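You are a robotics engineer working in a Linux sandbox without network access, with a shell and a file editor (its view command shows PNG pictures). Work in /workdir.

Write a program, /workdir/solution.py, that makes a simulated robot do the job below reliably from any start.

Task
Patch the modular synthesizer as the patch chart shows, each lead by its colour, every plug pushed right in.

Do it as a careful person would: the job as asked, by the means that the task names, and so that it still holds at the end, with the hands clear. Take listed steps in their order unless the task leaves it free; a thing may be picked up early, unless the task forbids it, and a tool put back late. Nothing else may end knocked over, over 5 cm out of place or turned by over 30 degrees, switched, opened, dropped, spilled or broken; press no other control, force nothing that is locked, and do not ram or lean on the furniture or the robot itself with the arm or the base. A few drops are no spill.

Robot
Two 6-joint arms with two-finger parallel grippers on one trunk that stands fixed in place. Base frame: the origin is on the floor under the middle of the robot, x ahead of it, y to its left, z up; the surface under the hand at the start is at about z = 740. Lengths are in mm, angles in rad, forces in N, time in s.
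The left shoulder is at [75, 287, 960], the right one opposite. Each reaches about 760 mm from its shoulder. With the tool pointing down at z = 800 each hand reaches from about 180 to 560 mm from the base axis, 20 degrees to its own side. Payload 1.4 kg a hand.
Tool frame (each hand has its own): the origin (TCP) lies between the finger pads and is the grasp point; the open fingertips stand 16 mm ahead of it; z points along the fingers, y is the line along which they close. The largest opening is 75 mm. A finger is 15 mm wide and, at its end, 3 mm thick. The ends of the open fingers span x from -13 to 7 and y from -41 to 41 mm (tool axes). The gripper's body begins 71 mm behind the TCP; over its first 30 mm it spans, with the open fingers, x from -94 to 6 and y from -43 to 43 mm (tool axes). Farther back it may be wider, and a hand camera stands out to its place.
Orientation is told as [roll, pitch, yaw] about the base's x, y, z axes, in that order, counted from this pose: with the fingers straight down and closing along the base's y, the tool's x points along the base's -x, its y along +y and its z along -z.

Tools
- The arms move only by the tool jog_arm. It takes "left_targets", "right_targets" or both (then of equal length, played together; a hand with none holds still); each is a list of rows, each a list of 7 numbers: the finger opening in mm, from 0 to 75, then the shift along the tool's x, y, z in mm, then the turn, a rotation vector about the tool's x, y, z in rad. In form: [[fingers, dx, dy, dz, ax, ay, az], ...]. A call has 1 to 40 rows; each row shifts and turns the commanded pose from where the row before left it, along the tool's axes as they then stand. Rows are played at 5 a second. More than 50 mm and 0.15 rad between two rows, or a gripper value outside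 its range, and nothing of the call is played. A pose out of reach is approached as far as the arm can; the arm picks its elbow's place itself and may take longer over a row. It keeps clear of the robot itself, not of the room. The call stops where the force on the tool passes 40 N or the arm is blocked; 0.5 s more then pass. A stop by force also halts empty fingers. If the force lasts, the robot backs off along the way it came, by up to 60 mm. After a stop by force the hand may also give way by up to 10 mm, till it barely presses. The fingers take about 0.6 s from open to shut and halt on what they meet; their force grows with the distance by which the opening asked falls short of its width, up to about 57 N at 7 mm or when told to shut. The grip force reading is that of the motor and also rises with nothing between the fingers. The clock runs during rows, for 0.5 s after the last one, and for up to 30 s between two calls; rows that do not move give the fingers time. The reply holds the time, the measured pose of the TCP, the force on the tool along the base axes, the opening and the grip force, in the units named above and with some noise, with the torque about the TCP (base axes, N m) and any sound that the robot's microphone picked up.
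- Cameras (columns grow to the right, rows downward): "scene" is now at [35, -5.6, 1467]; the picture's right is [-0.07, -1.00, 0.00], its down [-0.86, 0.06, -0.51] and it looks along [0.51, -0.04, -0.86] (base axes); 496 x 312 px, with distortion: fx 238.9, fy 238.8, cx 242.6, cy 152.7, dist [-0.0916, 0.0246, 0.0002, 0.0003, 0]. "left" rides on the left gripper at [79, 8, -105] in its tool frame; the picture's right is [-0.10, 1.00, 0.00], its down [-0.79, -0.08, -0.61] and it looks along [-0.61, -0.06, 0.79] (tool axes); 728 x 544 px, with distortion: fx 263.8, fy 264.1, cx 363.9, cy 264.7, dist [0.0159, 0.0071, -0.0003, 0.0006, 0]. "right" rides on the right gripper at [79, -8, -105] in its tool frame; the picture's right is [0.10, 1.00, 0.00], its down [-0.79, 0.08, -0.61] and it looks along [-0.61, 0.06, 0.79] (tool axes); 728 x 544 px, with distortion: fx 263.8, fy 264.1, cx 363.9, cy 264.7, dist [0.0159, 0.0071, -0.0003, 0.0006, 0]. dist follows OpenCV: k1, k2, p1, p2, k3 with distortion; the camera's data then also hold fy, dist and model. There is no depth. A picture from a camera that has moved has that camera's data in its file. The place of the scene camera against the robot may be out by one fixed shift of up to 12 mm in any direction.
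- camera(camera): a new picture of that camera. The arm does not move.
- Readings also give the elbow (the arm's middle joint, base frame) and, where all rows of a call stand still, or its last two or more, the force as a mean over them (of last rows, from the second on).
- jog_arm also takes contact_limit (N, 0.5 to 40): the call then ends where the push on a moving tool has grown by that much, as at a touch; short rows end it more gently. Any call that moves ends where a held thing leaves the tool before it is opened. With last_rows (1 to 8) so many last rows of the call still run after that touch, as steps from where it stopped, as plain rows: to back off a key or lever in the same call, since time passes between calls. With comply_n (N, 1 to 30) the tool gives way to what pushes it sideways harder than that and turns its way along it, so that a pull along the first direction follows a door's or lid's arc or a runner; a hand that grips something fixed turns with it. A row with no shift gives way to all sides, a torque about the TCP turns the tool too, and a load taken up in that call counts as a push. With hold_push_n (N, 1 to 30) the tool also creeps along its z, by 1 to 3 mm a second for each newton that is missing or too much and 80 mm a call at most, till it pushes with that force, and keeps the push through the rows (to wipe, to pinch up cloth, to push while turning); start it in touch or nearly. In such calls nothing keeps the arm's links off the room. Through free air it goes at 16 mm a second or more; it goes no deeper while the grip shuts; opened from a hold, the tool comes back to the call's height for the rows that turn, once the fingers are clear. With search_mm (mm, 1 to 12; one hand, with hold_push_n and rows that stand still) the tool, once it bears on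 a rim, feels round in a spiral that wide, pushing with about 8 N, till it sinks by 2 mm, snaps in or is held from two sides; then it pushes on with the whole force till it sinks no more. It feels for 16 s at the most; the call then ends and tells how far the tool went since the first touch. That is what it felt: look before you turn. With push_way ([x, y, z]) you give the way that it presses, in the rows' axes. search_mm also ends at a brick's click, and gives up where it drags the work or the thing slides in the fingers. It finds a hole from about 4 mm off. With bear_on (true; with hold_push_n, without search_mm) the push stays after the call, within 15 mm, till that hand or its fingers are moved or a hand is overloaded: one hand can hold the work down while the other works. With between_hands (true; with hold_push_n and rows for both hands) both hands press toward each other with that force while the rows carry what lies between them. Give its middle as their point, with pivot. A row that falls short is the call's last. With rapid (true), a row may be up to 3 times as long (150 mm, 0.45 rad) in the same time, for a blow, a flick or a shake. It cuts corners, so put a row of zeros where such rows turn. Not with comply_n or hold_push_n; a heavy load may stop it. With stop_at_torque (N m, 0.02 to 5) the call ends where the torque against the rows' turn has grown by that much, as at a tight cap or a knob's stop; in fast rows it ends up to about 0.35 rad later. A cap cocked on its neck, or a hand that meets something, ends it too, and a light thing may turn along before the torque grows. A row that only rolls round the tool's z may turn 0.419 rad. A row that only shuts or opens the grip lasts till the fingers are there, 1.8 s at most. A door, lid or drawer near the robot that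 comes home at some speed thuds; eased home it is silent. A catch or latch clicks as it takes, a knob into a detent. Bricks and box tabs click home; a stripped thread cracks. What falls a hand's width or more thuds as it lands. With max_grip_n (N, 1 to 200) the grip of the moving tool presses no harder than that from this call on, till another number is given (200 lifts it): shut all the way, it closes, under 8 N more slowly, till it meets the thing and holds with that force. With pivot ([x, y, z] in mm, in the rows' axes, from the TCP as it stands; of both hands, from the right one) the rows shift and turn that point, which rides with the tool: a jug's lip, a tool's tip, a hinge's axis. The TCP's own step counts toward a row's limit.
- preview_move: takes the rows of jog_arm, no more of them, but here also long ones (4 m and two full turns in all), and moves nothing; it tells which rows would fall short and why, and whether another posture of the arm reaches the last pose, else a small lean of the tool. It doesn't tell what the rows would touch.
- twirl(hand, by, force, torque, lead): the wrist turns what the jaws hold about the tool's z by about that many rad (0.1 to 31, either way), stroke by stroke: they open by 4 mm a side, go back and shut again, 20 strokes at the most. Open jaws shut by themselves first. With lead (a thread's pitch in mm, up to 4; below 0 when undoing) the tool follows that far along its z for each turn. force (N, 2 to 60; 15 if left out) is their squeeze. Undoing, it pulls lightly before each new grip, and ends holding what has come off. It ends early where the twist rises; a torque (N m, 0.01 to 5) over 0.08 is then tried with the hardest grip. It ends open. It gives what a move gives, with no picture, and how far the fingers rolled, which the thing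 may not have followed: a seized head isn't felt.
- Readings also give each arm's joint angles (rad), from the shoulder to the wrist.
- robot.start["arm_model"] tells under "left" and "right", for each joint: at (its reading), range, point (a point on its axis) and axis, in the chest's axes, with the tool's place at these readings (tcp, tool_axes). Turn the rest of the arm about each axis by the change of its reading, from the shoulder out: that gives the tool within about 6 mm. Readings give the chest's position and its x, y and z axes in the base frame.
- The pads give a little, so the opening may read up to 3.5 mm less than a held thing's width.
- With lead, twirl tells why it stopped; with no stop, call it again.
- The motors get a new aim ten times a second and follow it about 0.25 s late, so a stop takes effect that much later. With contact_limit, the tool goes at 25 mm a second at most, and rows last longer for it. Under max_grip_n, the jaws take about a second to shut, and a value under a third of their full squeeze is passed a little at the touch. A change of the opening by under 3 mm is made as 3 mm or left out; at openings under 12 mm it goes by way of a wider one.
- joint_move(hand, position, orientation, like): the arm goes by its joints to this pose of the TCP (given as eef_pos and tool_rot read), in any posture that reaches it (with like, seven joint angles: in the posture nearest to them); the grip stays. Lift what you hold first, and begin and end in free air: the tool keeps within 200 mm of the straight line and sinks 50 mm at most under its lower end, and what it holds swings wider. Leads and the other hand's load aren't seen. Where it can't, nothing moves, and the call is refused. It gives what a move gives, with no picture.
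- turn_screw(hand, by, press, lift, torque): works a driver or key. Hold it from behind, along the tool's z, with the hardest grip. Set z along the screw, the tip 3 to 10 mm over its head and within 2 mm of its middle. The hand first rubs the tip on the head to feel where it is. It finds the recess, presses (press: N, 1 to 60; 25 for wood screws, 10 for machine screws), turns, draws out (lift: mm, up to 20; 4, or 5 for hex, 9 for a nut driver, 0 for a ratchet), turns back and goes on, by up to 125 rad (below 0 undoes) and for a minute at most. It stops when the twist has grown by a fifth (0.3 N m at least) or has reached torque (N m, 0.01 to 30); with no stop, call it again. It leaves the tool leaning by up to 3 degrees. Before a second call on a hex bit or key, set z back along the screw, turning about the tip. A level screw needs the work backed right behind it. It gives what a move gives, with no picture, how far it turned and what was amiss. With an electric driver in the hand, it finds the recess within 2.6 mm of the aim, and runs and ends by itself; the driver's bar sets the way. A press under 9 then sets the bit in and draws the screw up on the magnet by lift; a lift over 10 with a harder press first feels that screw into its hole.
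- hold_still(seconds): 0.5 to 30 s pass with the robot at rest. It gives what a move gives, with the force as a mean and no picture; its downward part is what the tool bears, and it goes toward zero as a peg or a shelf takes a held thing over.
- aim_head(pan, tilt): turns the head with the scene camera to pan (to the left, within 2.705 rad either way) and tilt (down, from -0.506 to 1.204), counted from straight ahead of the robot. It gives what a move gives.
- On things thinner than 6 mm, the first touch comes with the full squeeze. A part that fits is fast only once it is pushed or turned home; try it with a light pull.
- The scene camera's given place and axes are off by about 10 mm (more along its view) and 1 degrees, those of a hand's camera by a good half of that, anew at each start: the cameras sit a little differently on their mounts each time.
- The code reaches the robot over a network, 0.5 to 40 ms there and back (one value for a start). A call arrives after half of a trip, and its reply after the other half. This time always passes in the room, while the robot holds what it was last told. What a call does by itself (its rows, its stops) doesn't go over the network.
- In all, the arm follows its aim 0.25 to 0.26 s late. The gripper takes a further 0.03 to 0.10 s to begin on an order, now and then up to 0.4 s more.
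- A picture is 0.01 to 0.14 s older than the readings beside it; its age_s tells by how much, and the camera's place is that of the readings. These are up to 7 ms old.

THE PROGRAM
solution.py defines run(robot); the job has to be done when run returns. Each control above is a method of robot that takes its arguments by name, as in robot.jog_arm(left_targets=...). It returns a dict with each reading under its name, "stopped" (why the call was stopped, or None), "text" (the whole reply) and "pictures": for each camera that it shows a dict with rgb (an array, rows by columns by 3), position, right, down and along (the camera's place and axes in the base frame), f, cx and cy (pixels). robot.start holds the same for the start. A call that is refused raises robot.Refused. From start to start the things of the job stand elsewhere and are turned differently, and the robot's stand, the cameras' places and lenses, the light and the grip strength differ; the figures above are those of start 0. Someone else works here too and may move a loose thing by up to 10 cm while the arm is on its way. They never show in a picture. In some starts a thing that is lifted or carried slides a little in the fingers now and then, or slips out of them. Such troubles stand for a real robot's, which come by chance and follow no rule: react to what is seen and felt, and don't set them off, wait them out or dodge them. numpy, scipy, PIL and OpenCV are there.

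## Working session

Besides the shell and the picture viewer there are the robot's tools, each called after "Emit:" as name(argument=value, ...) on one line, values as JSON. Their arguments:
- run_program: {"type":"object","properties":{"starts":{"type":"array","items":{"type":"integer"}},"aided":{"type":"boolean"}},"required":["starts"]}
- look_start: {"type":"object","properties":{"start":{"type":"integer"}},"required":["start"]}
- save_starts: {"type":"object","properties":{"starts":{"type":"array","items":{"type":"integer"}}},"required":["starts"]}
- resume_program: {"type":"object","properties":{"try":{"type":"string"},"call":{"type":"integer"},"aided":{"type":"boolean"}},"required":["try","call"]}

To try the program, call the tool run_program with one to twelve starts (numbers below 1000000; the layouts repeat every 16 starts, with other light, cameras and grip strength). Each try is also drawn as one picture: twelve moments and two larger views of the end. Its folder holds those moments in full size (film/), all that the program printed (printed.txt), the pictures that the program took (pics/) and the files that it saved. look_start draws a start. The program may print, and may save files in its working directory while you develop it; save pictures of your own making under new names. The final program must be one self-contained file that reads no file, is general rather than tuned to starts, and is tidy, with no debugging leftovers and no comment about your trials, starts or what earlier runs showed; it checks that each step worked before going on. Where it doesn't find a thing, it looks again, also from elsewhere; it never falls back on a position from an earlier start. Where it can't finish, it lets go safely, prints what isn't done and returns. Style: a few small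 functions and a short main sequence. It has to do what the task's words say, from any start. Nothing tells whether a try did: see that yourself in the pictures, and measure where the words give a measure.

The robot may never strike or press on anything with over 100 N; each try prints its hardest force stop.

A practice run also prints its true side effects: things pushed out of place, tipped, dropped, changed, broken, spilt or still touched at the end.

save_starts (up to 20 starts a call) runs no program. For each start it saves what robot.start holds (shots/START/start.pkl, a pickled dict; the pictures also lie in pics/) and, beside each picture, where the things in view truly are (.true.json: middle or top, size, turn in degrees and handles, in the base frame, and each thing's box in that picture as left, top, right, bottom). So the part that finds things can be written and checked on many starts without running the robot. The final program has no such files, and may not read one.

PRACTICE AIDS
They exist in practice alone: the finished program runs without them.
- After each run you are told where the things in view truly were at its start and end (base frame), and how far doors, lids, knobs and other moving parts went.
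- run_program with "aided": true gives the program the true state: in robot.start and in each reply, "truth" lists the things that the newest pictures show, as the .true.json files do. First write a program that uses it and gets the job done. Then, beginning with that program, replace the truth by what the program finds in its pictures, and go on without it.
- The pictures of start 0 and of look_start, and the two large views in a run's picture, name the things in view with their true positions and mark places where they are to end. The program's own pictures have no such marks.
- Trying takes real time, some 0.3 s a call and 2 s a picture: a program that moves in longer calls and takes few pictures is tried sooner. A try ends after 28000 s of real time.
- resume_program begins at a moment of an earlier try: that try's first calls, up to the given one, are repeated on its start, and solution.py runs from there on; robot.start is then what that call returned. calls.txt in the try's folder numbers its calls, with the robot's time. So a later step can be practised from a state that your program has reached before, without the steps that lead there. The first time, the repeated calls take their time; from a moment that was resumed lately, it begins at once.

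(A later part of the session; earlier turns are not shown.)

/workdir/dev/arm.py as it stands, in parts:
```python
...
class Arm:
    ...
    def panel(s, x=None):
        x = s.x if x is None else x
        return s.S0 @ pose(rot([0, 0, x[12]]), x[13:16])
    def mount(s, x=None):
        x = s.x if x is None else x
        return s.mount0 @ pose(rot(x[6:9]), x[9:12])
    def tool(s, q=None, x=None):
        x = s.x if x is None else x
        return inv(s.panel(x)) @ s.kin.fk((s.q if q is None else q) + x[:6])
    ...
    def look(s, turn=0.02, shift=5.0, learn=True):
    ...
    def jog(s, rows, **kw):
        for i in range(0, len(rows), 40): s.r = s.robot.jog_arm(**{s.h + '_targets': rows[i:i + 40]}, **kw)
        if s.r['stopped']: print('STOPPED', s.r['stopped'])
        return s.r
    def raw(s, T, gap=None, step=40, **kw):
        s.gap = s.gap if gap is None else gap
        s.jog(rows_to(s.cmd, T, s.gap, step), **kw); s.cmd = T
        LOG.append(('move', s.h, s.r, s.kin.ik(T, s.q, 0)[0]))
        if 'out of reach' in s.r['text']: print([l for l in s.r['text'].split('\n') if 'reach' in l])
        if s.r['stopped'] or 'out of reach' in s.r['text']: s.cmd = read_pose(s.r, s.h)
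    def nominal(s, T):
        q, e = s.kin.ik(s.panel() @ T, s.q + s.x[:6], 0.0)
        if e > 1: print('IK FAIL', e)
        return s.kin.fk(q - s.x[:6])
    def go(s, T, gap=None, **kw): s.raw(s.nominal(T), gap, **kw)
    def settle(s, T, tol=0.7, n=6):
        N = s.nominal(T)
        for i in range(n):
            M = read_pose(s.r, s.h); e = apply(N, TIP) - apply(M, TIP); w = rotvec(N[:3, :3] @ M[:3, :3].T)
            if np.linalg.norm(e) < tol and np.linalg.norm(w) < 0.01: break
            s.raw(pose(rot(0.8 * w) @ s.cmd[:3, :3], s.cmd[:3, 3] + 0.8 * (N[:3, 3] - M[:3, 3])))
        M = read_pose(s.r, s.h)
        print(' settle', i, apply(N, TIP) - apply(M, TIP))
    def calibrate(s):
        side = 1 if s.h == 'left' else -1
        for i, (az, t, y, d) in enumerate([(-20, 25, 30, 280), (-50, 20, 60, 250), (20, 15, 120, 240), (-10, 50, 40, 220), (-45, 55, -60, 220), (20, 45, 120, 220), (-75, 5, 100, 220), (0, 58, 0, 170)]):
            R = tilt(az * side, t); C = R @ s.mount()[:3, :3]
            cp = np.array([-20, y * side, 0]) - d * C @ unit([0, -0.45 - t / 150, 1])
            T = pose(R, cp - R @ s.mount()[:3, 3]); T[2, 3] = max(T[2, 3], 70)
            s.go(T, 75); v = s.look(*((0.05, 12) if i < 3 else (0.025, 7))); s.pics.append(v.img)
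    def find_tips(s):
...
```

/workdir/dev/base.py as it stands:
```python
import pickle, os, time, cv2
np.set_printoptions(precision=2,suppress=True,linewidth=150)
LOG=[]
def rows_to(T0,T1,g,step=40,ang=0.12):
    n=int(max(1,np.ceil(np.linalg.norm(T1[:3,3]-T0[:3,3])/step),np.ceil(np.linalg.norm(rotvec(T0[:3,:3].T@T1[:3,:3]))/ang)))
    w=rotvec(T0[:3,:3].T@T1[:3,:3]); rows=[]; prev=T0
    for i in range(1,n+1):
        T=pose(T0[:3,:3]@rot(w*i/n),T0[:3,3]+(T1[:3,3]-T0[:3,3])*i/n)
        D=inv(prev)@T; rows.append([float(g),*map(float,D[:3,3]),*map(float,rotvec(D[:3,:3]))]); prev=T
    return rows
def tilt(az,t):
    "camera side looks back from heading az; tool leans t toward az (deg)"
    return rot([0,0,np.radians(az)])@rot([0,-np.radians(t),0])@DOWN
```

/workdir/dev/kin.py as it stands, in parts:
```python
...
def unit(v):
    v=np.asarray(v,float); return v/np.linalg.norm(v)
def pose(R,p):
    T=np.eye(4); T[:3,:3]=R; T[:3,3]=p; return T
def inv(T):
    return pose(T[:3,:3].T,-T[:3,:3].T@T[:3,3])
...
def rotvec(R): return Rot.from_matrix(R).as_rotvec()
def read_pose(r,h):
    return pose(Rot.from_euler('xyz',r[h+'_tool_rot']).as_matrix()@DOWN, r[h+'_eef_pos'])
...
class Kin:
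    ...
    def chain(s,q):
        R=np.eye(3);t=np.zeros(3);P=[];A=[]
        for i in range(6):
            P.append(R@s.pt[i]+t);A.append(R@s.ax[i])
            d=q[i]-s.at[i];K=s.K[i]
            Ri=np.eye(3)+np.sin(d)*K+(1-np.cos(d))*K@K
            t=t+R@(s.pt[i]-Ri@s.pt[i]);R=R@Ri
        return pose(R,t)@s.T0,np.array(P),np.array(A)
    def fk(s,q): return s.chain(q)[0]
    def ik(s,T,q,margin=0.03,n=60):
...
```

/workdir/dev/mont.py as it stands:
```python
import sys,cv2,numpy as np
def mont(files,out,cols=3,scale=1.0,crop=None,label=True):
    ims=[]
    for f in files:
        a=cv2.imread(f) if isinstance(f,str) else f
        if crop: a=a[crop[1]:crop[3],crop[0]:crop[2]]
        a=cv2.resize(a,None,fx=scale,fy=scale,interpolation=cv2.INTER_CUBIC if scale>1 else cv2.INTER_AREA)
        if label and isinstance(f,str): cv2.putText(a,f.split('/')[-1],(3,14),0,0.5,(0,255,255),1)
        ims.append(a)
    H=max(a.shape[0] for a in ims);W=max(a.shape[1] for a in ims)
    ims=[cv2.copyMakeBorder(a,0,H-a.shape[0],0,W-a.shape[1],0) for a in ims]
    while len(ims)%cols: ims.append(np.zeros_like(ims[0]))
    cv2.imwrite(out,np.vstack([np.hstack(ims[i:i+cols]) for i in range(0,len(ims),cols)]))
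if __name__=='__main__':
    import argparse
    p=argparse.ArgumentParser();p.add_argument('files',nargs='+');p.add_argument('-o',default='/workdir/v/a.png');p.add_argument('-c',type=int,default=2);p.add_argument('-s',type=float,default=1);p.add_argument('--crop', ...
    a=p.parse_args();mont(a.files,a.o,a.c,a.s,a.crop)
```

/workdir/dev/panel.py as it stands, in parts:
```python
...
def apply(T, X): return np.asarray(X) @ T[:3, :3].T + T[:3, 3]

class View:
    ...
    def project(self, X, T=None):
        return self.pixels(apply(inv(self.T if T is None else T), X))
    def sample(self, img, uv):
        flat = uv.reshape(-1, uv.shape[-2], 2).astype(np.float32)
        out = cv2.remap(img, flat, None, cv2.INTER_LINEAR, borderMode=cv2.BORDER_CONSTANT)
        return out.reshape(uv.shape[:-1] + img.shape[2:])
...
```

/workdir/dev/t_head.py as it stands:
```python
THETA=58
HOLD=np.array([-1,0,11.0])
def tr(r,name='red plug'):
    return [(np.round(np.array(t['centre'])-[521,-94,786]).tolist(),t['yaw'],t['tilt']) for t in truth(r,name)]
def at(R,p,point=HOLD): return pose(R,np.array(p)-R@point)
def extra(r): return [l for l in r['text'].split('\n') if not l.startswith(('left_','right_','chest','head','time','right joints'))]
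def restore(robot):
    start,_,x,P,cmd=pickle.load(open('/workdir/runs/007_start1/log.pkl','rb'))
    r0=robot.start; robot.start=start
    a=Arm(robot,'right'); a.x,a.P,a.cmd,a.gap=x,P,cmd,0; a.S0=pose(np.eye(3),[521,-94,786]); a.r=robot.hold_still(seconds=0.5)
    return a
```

View /workdir/v/a.png

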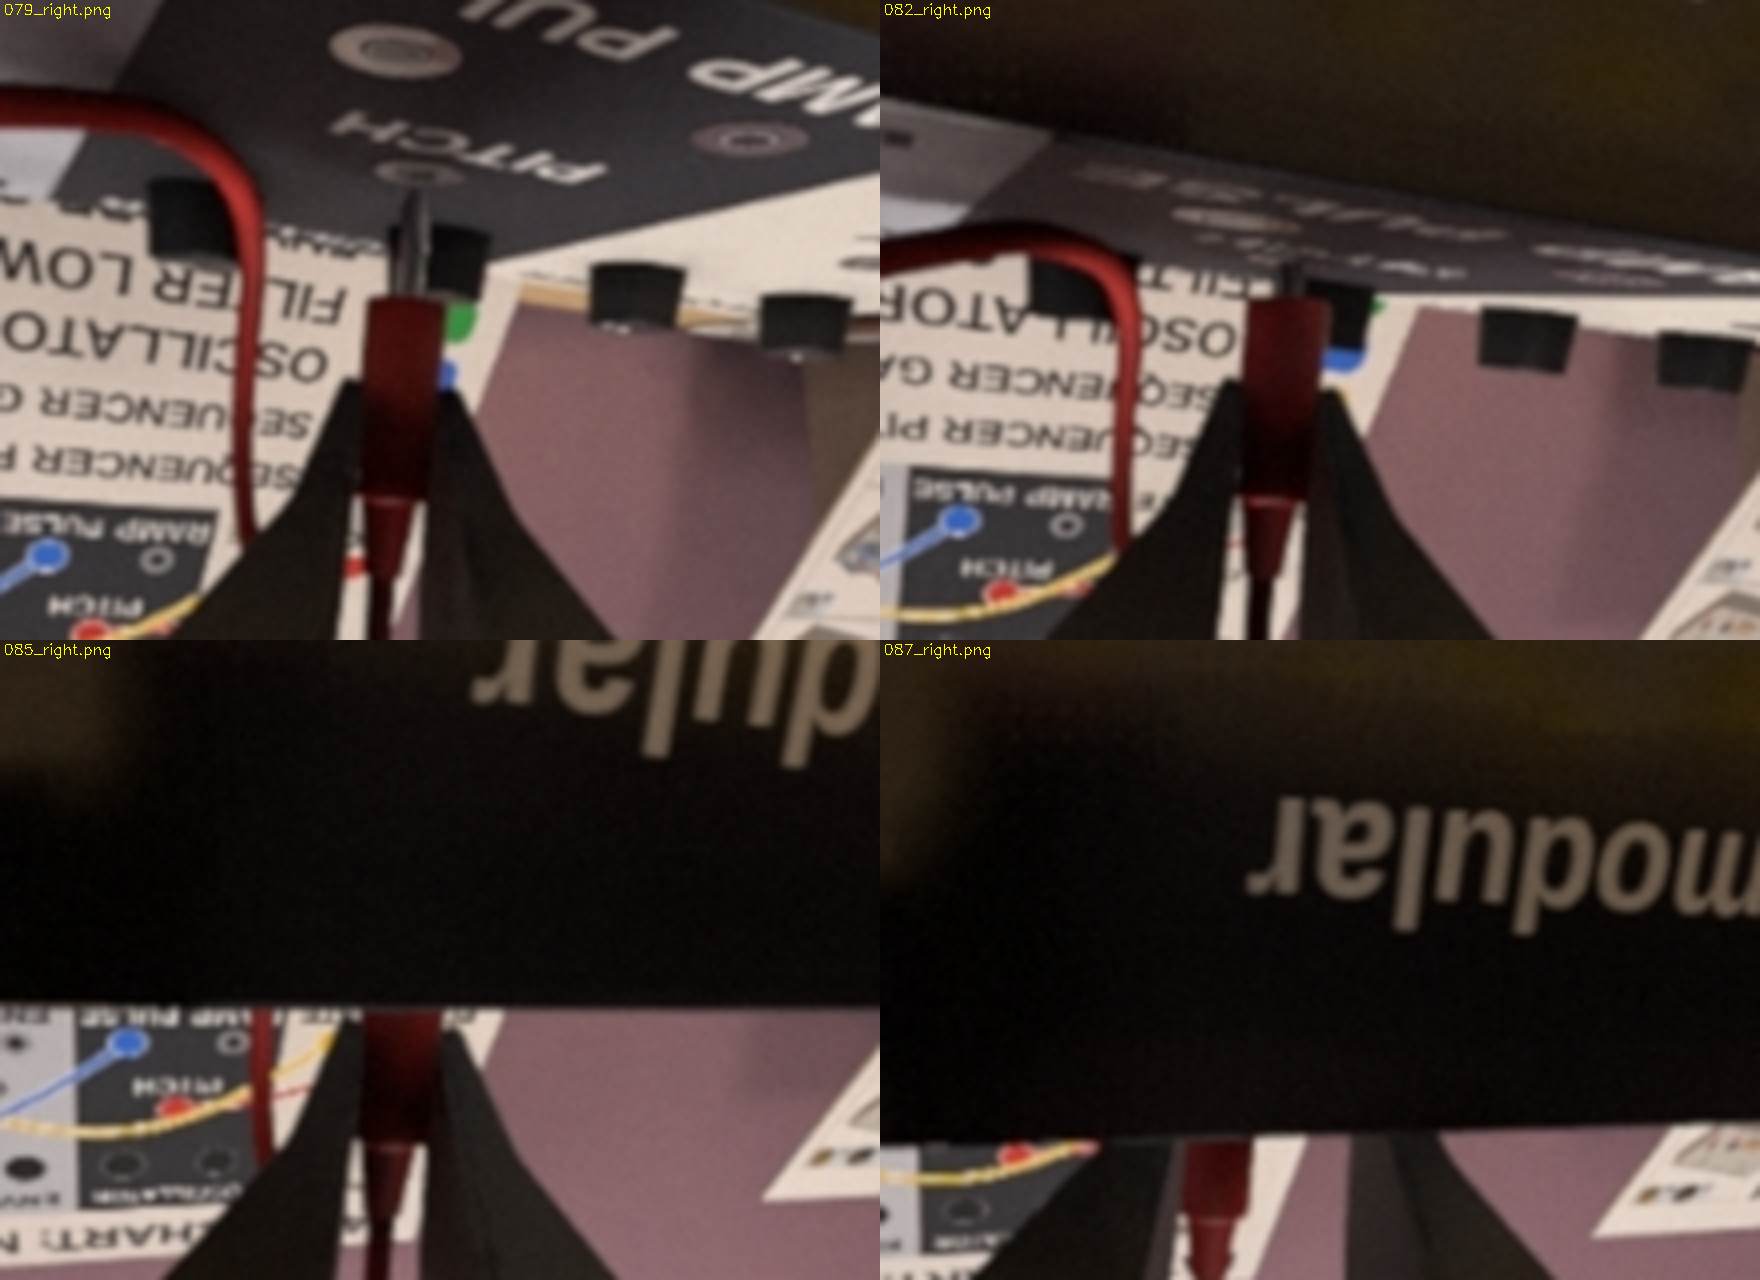

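```bash
cd /workdir; cat dev/kin.py dev/base.py dev/panel.py dev/plug.py dev/arm.py dev/t_head.py > solution.py; cat >> solution.py <<'EOF'
KP=np.array([80,80,80,10,10,10.])
def run(robot):
    a=restore(robot)
    R1=tilt(20,THETA)
    T=at(R1,[-3.5,80,36]); a.go(T); a.settle(T); v=a.look(); print(tr(a.rp), apply(v.T@inv(a.mount()),HOLD))
    def push(z,F,n=3):
        q=a.kin.ik(a.nominal(at(R1,[-3.5,80,z])),a.q,0)[0]
        T,P,A=a.kin.chain(q); tau=np.cross(A,apply(T,HOLD)-P)@[0,0,-F]/1000
        N=a.kin.fk(q+tau/KP); a.jog(rows_to(a.cmd,N,0,8,0.03)+[[0]*7]*n); a.cmd=N
        if a.r['stopped']: a.cmd=read_pose(a.r,'right')
        rp=robot.camera(camera='right')
        print(z,F,apply(a.tool(),HOLD),np.degrees(rotvec(a.tool()[:3,:3]@R1.T)),'dq',(a.q-q)*1000,a.r['right_wrist_force'],tr(rp)[-1],extra(a.r))
    for z,F in [(32,1),(28,2),(24,3),(21,5),(19,8),(19,11),(19,14),(19,17),(19,20),(19,24),(19,10),(19,0)]: push(z,F)
    a.raw(a.cmd,22); print(tr(robot.camera(camera='right')),extra(a.r),apply(a.tool(),HOLD))
    a.raw(a.cmd@pose(np.eye(3),[0,0,-50])); print(tr(robot.camera(camera='right')))
    a.cmd=read_pose(a.r,'right'); a.raw(pose(tilt(0,0),[300,-450,980]));  print(tr(robot.camera(camera='scene')))
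EOF
```

```text
(no output)
```

Emit:
resume_program(try="007_start1", call=60, aided=true)

```text
start 1: the program ran to its end; ended at 106 s after 38 calls; force stops 0; side effects: none; picture: runs/010_start1/film.png
truly, at the start (base frame, mm): red patch lead middle [388.0, -167.0, 743.0]; red plug middle [406.0, -262.0, 745.0], turned 178.0 degrees; red plug middle [364.0, -261.0, 745.0], turned 178.0 degrees; yellow patch lead middle [347.0, -24.0, 743.0]; yellow plug middle [348.0, 73.0, 745.0], turned -14.0 degrees; yellow plug middle [389.0, 63.0, 745.0], turned -14.0 degrees; blue patch lead middle [624.0, -79.0, 743.0]; blue plug middle [678.0, -160.0, 745.0], turned -158.0 degrees; blue plug middle [639.0, -175.0, 745.0], turned -158.0 degrees; green patch lead middle [443.0, 138.0, 765.0]; green plug middle [487.0, 208.0, 745.0], turned -32.0 degrees; green plug middle [522.0, 185.0, 745.0], turned -32.0 degrees; pink patch lead middle [288.0, -70.0, 743.0]; pink plug middle [312.0, -164.0, 745.0], turned -177.0 degrees; pink plug middle [270.0, -165.0, 745.0], turned -178.0 degrees; speed knob middle [308.0, 465.0, 748.0], turned -40.0 degrees
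truly, at the end (base frame, mm): red patch lead middle [510.0, -52.0, 809.0]; red plug middle [416.0, -145.0, 755.0], turned -90.0 degrees; red plug middle [519.0, -14.0, 801.0], turned 112.0 degrees; yellow patch lead middle [347.0, -24.0, 743.0]; yellow plug middle [348.0, 73.0, 745.0], turned -14.0 degrees; yellow plug middle [389.0, 63.0, 745.0], turned -14.0 degrees; blue patch lead middle [624.0, -79.0, 743.0]; blue plug middle [678.0, -160.0, 745.0], turned -158.0 degrees; blue plug middle [639.0, -175.0, 745.0], turned -158.0 degrees; green patch lead middle [443.0, 138.0, 765.0]; green plug middle [487.0, 208.0, 745.0], turned -32.0 degrees; green plug middle [522.0, 185.0, 745.0], turned -32.0 degrees; pink patch lead middle [288.0, -70.0, 743.0]; pink plug middle [312.0, -164.0, 745.0], turned -177.0 degrees; pink plug middle [270.0, -165.0, 745.0], turned -178.0 degrees; speed knob middle [308.0, 465.0, 748.0], turned -40.0 degrees

19 11 [-3.37 79.49 22.98] [ 0.07 -0.31 -0.15] dq [  0.34 -11.05   3.76   2.17   3.75  -0.34] [-2.1, -1.5, 2.7] ([-1.0, 80.0, 20.0], 110.0, 0) ['stops so far: 1', 'stopped in row 7 (right hand): the arm was blocked; the commanded pose is now the measured one']
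STOPPED stopped in row 21 (right hand): the arm was blocked; the commanded pose is now the measured one
19 14 [-3.07 79.5  22.82] [ 0.28 -0.65 -0.2 ] dq [  0.33  -9.01   8.67 -11.77   4.74  -0.35] [-2.7, -1.2, 3.5] ([-1.0, 80.0, 19.0], 110.0, 0) ['stops so far: 2', 'stopped in row 21 (right hand): the arm was blocked; the commanded pose is now the measured one']
STOPPED stopped in row 24 (right hand): the arm was blocked; the commanded pose is now the measured one
19 17 [-3.67 79.47 17.9 ] [ 0.23 -0.33 -0.02] dq [ -0.67   3.06   8.59 -18.72  -0.26  -0.39] [1.1, -0.2, 0.6] ([-1.0, 80.0, 15.0], 111.0, 0) ['heard: snap', 'stops so far: 3', 'stopped in row 24 (right hand): the arm was blocked; the commanded pose is now the measured one']
STOPPED stopped in row 27 (right hand): the arm was blocked; the commanded pose is now the measured one
19 20 [-3.97 79.64 17.95] [ 0.58 -0.07  0.43] dq [ -4.67   1.09  10.63 -18.76 -14.26  -0.32] [1.2, 1.1, -0.3] ([-1.0, 80.0, 15.0], 111.0, 1) ['stops so far: 4', 'stopped in row 27 (right hand): the arm was blocked; the commanded pose is now the measured one']
STOPPED stopped in row 32 (right hand): the arm was blocked; the commanded pose is now the measured one
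19 24 [-5.04 79.05 17.29] [0.69 0.15 0.65] dq [ -6.7   -0.81  15.51 -19.68 -21.27  -0.21] [-4.0, -2.4, 5.2] ([-2.0, 80.0, 15.0], 112.0, 3) ['stops so far: 5', 'stopped in row 32 (right hand): the arm was blocked; the commanded pose is now the measured one']
STOPPED stopped in row 16 (right hand): the arm was blocked; the commanded pose is now the measured one
19 10 [-4.45 79.63 18.51] [-0.18  0.61  0.41] dq [ -2.67  -3.08  -3.15  16.13 -10.26  -2.33] [-2.5, -1.7, 3.8] ([-2.0, 80.0, 15.0], 112.0, 2) ['stops so far: 6', 'stopped in row 16 (right hand): the arm was blocked; the commanded pose is now the measured one']
19 0 [-4.79 80.05 18.57] [-0.26  0.55  0.38] dq [-0.65 -2.9  -3.29 16.05 -7.18 -2.45] [-0.4, 0.2, 1.6] ([-2.0, 80.0, 15.0], 112.0, 2) ['stops so far: 6']
[([-105.0, -51.0, -31.0], -90.0, 54), ([-2.0, 80.0, 15.0], 112.0, 1)] ['stops so far: 6'] [-4.79 80.05 18.57]
[([-105.0, -51.0, -31.0], -90.0, 54), ([-2.0, 80.0, 15.0], 112.0, 1)]
[([-105.0, -51.0, -31.0], -90.0, 54), ([-2.0, 80.0, 15.0], 112.0, 1)]
```

```bash
cd /workdir
R=runs/010_start1; head -9 $R/printed.txt; python3 dev/mont.py $(ls $R/pics/*right.png | tail -2) $(ls $R/pics/*scene.png | tail -1) $(ls $R/film/*| tail -1) -c 2
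```

```text
 settle 5 [-0.24 -0.18 -0.58]
 look right 83 117 0 [-0.2  -0.29 -0.31  0.9  -0.53 -0.74] True
[([-105.0, -51.0, -31.0], -90.0, 55), ([0.0, 80.0, 33.0], 110.0, 0)] [-1.92 79.27 36.41]
32 1 [-3.58 79.1  32.09] [-0.29  0.28 -0.11] dq [-0.67 -1.71 -4.23 12.8   1.74 -0.35] [0.9, 0.8, 1.7] ([-2.0, 79.0, 28.0], 110.0, 1) []
28 2 [-3.22 79.47 30.84] [-0.07  0.13 -0.17] dq [-0.67 -8.19 -3.85 14.95  1.74  1.67] [0.5, -0.6, 2.0] ([-1.0, 80.0, 28.0], 110.0, 1) []
24 3 [-3.59 79.53 27.36] [-0.07  0.09 -0.02] dq [ -0.67 -10.61  -1.47  13.98  -0.26  -0.33] [-0.5, -0.6, 4.7] ([-1.0, 80.0, 25.0], 110.0, 0) []
21 5 [-3.69 79.89 26.35] [0.01 0.08 0.08] dq [ -0.67 -16.27  -1.52  18.69  -2.26  -0.33] [-1.3, -1.1, 7.0] ([-1.0, 80.0, 24.0], 110.0, 0) []
19 8 [-4.9  79.65 20.74] [-0.06  0.17  0.14] dq [ 0.33 -9.08  3.85  8.13 -2.26 -0.33] [-1.3, 0.3, 8.8] ([-1.0, 80.0, 21.0], 110.0, 0) []
STOPPED stopped in row 7 (right hand): the arm was blocked; the commanded pose is now the measured one
```

View /workdir/v/a.png

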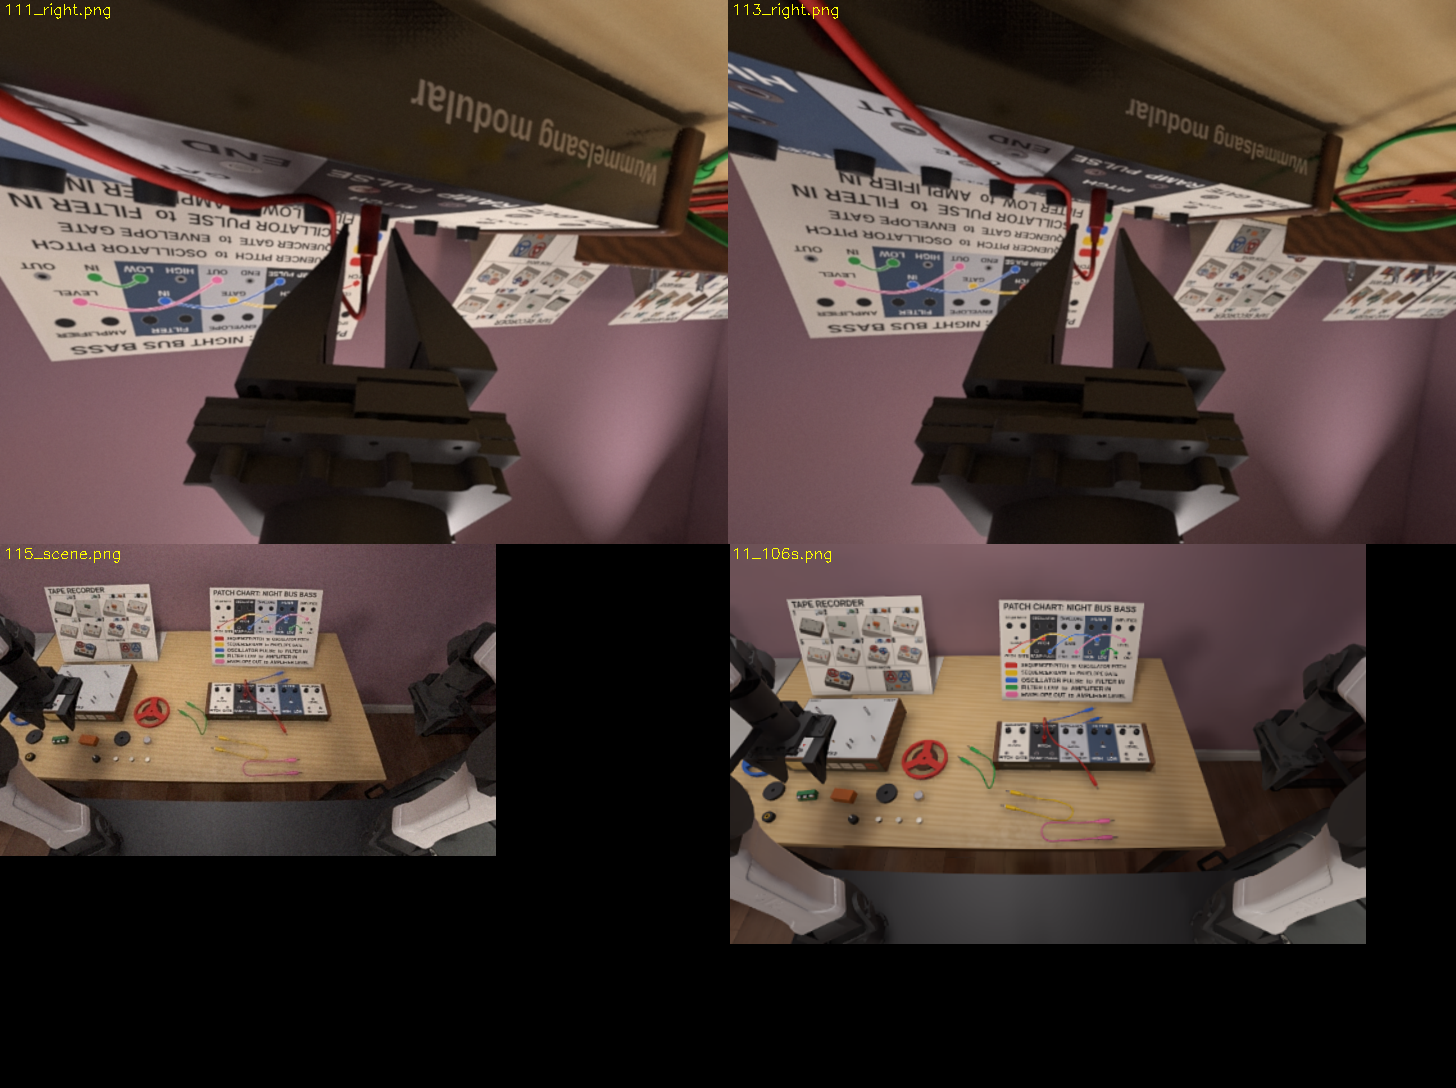

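```bash
cd /workdir; cat dev/kin.py dev/base.py dev/panel.py dev/plug.py dev/arm.py dev/t_head.py > solution.py; cat >> solution.py <<'EOF'
def run(robot):
    A={h:Arm(robot,h) for h in ['left','right']}
    park={'left':pose(tilt(0,0),[300,450,980]),'right':pose(tilt(0,0),[300,-450,980])}
    for h in park: A[h].raw(park[h]); A[h].S0=pose(np.eye(3),[521,-94,786])
    for h in ['left','right']:
        a=A[h]; a.calibrate(); a.find_tips(); a.raw(park[h])
    L,R=A['left'],A['right']; out=[]
    L.go(pose(tilt(-80,35),[-200,230,200]))
    for az,gap in [(100,24),(55,24),(10,24),(10,0),(-35,24),(-80,24),(-80,0)]:
        R.go(pose(tilt(az,0),[-180,-20,170]),gap)
        v=L.look(learn=False); out.append((L.rp['pictures']['left'],inv(R.tool())@v.T,gap))
    pickle.dump(out,open('log.pkl','wb'))
EOF
```

```text
(no output)
```

Emit:
run_program(starts=[1])

```text
start 1: the program ran to its end; ended at 73 s after 51 calls; force stops 0; side effects: none; picture: runs/011_start1/film.png
truly, at the start (base frame, mm): red patch lead middle [388.0, -167.0, 743.0]; red plug middle [406.0, -262.0, 745.0], turned 178.0 degrees; red plug middle [364.0, -261.0, 745.0], turned 178.0 degrees; yellow patch lead middle [347.0, -24.0, 743.0]; yellow plug middle [348.0, 73.0, 745.0], turned -14.0 degrees; yellow plug middle [389.0, 63.0, 745.0], turned -14.0 degrees; blue patch lead middle [624.0, -79.0, 743.0]; blue plug middle [678.0, -160.0, 745.0], turned -158.0 degrees; blue plug middle [639.0, -175.0, 745.0], turned -158.0 degrees; green patch lead middle [443.0, 138.0, 765.0]; green plug middle [487.0, 208.0, 745.0], turned -32.0 degrees; green plug middle [522.0, 185.0, 745.0], turned -32.0 degrees; pink patch lead middle [288.0, -70.0, 743.0]; pink plug middle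 [312.0, -164.0, 745.0], turned -177.0 degrees; pink plug middle [270.0, -165.0, 745.0], turned -178.0 degrees; speed knob middle [308.0, 465.0, 748.0], turned -40.0 degrees
truly, at the end (base frame, mm): red patch lead middle [388.0, -167.0, 743.0]; red plug middle [406.0, -262.0, 745.0], turned 178.0 degrees; red plug middle [364.0, -261.0, 745.0], turned 178.0 degrees; yellow patch lead middle [347.0, -24.0, 743.0]; yellow plug middle [348.0, 73.0, 745.0], turned -14.0 degrees; yellow plug middle [389.0, 63.0, 745.0], turned -14.0 degrees; blue patch lead middle [624.0, -79.0, 743.0]; blue plug middle [678.0, -160.0, 745.0], turned -158.0 degrees; blue plug middle [639.0, -175.0, 745.0], turned -158.0 degrees; green patch lead middle [443.0, 138.0, 765.0]; pink patch lead middle [288.0, -70.0, 743.0]; pink plug middle [312.0, -164.0, 745.0], turned -177.0 degrees; pink plug middle [270.0, -165.0, 745.0], turned -178.0 degrees; modular synthesizer middle [521.0, -94.0, 770.0], turned -90.0 degrees; roller cap middle [310.0, 296.0, 746.0], turned -90.0 degrees; reel nut middle [375.0, 310.0, 748.0], turned -90.0 degrees
IK FAIL 20.303145535571424
 look left 178 179 15 [  3.05   1.99   0.32  -4.16   3.78 -10.69] True
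IK FAIL 21.698260854596803
 look left 174 175 9 [-0.73 -1.21 -0.17  2.45 -1.93  3.32] True
IK FAIL 23.17862577623989
 look left 108 129 8 [-0.69 -1.51 -0.17  3.53 -4.88  2.94] True
 look left 125 163 12 [-0.04 -0.9  -0.01 -1.07 -0.01  0.74] True
 look left 89 91 6 [ 0.09 -0.64 -0.03  0.99 -0.18 -0.23] True
 look left 68 113 0 [ 0.03 -0.76 -0.27 -4.19 -1.44  3.99] False
IK FAIL 45.90050087758977
 look left 160 180 8 [-0.16  0.1   0.16  1.22 -1.99  2.83] True
 look left 82 125 9 [ 0.09 -0.66 -0.14  0.71  0.89 -0.16] True
tips [[np.float64(291.1875), np.float64(245.7)], [np.float64(435.8125), np.float64(233.7)]] [[289.22 253.45]
 [433.7  241.5 ]]
 look right 164 173 12 [-2.79  1.09  2.2  12.17 -4.44  0.33] True
 look right 157 166 7 [ 0.5  -0.33  0.38 -1.43  2.98 -2.3 ] True
 look right 125 139 10 [ 0.17 -0.18  0.2   0.7   0.03 -0.88] True
 look right 119 167 12 [-0.14 -0.22 -0.39 -1.5  -0.18 -1.65] True
 look right 83 95 5 [-0.11 -0.09 -0.09 -0.27  1.65 -1.23] True
 look right 94 105 7 [ 0.16 -0.19  0.32 -1.23  0.52  0.32] True
 look right 155 180 7 [ 0.34 -0.41 -0.4  -2.34 -1.87 -1.4 ] True
 look right 110 122 1 [-0.1  -0.14 -0.04 -0.23 -0.91  1.18] False
tips [[np.float64(292.0), np.float64(217.7)], [np.float64(444.70588235294116), np.float64(232.7)]] [[293.77 220.98]
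 [441.67 234.68]]
 look left 185 190 4 [ 0.02 -0.06  0.23  3.07  2.15  1.76] True
 look left 184 190 4 [ 0.04 -0.02  0.22  3.09  2.11  2.2 ] True
 look left 184 190 4 [ 0.01 -0.09  0.19  3.06  1.89  1.56] True
 look left 184 190 4 [ 0.01 -0.07  0.19  3.04  1.88  1.69] True
 look left 184 190 4 [ 0.01 -0.04  0.16  3.27  1.76  1.78] True
 look left 184 190 4 [-0.03 -0.04  0.13  3.2   2.16  1.6 ] True
 look left 183 190 4 [-0.04 -0.08  0.13  3.13  2.09  1.33] True
```

```bash
cd /workdir; cat > dev/m8.py <<'EOF'
exec(open('dev/kin.py').read()); exec(open('dev/base.py').read()); exec(open('dev/panel.py').read())
import sys; sys.path.insert(0,'dev'); from mont import mont
out=pickle.load(open('runs/011_start1/log.pkl','rb')); ims=[]
for i in [0,1,2,3,4,5]:
    pic,T,gap=out[i]; v=View(pic,T); o=T[:3,3]; print(o)
    # resample on the vertical plane through the tool z that faces the camera
    u=unit(np.cross([0,0,1],o*[1,1,0])); 
    ax=np.argmax(np.abs(u)); 
    if abs(u[ax])>0.85: u=np.eye(3)[ax]*np.sign(u[ax])
    a=np.arange(-130,130,0.4); z=np.arange(-190,30,0.4)
    X=a[None,:,None]*u+z[:,None,None]*np.array([0,0,1.0])
    im=v.sample(pic['rgb'][...,::-1].copy(),v.project(X)); im=(255*(im/255.)**0.55).astype(np.uint8)
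    for k in range(-120,121,20): cv2.line(im,(int((k+130)/0.4),0),(int((k+130)/0.4),len(z)),(0,200,200) if k else (0,0,255),1) if k%40==0 else None; cv2.putText(im,str(k),(int((k+130)/0.4)-10,len(z)-5),0,0.35,(0,255,255))
    for k in range(-180,21,20): cv2.line(im,(0,int((k+190)/0.4)),(len(a) if k%40==0 else 10,int((k+190)/0.4)),(0,200,200) if k else (0,0,255),1); cv2.putText(im,str(k),(12,int((k+190)/0.4)+4),0,0.35,(0,255,255))
    cv2.putText(im,f'u={u} cam={o.astype(int)}',(50,15),0,0.45,(0,255,0)); ims.append(im)
mont(ims,'v/a.png',3)
EOF
python3 dev/m8.py
```

```text
[-384.89  -27.36  -67.79]
[-297.19  241.67  -70.97]
[-36.05 380.11 -72.5 ]
[-35.37 380.26 -73.77]
[243.44 294.16 -76.12]
[380.76  34.16 -74.78]
```

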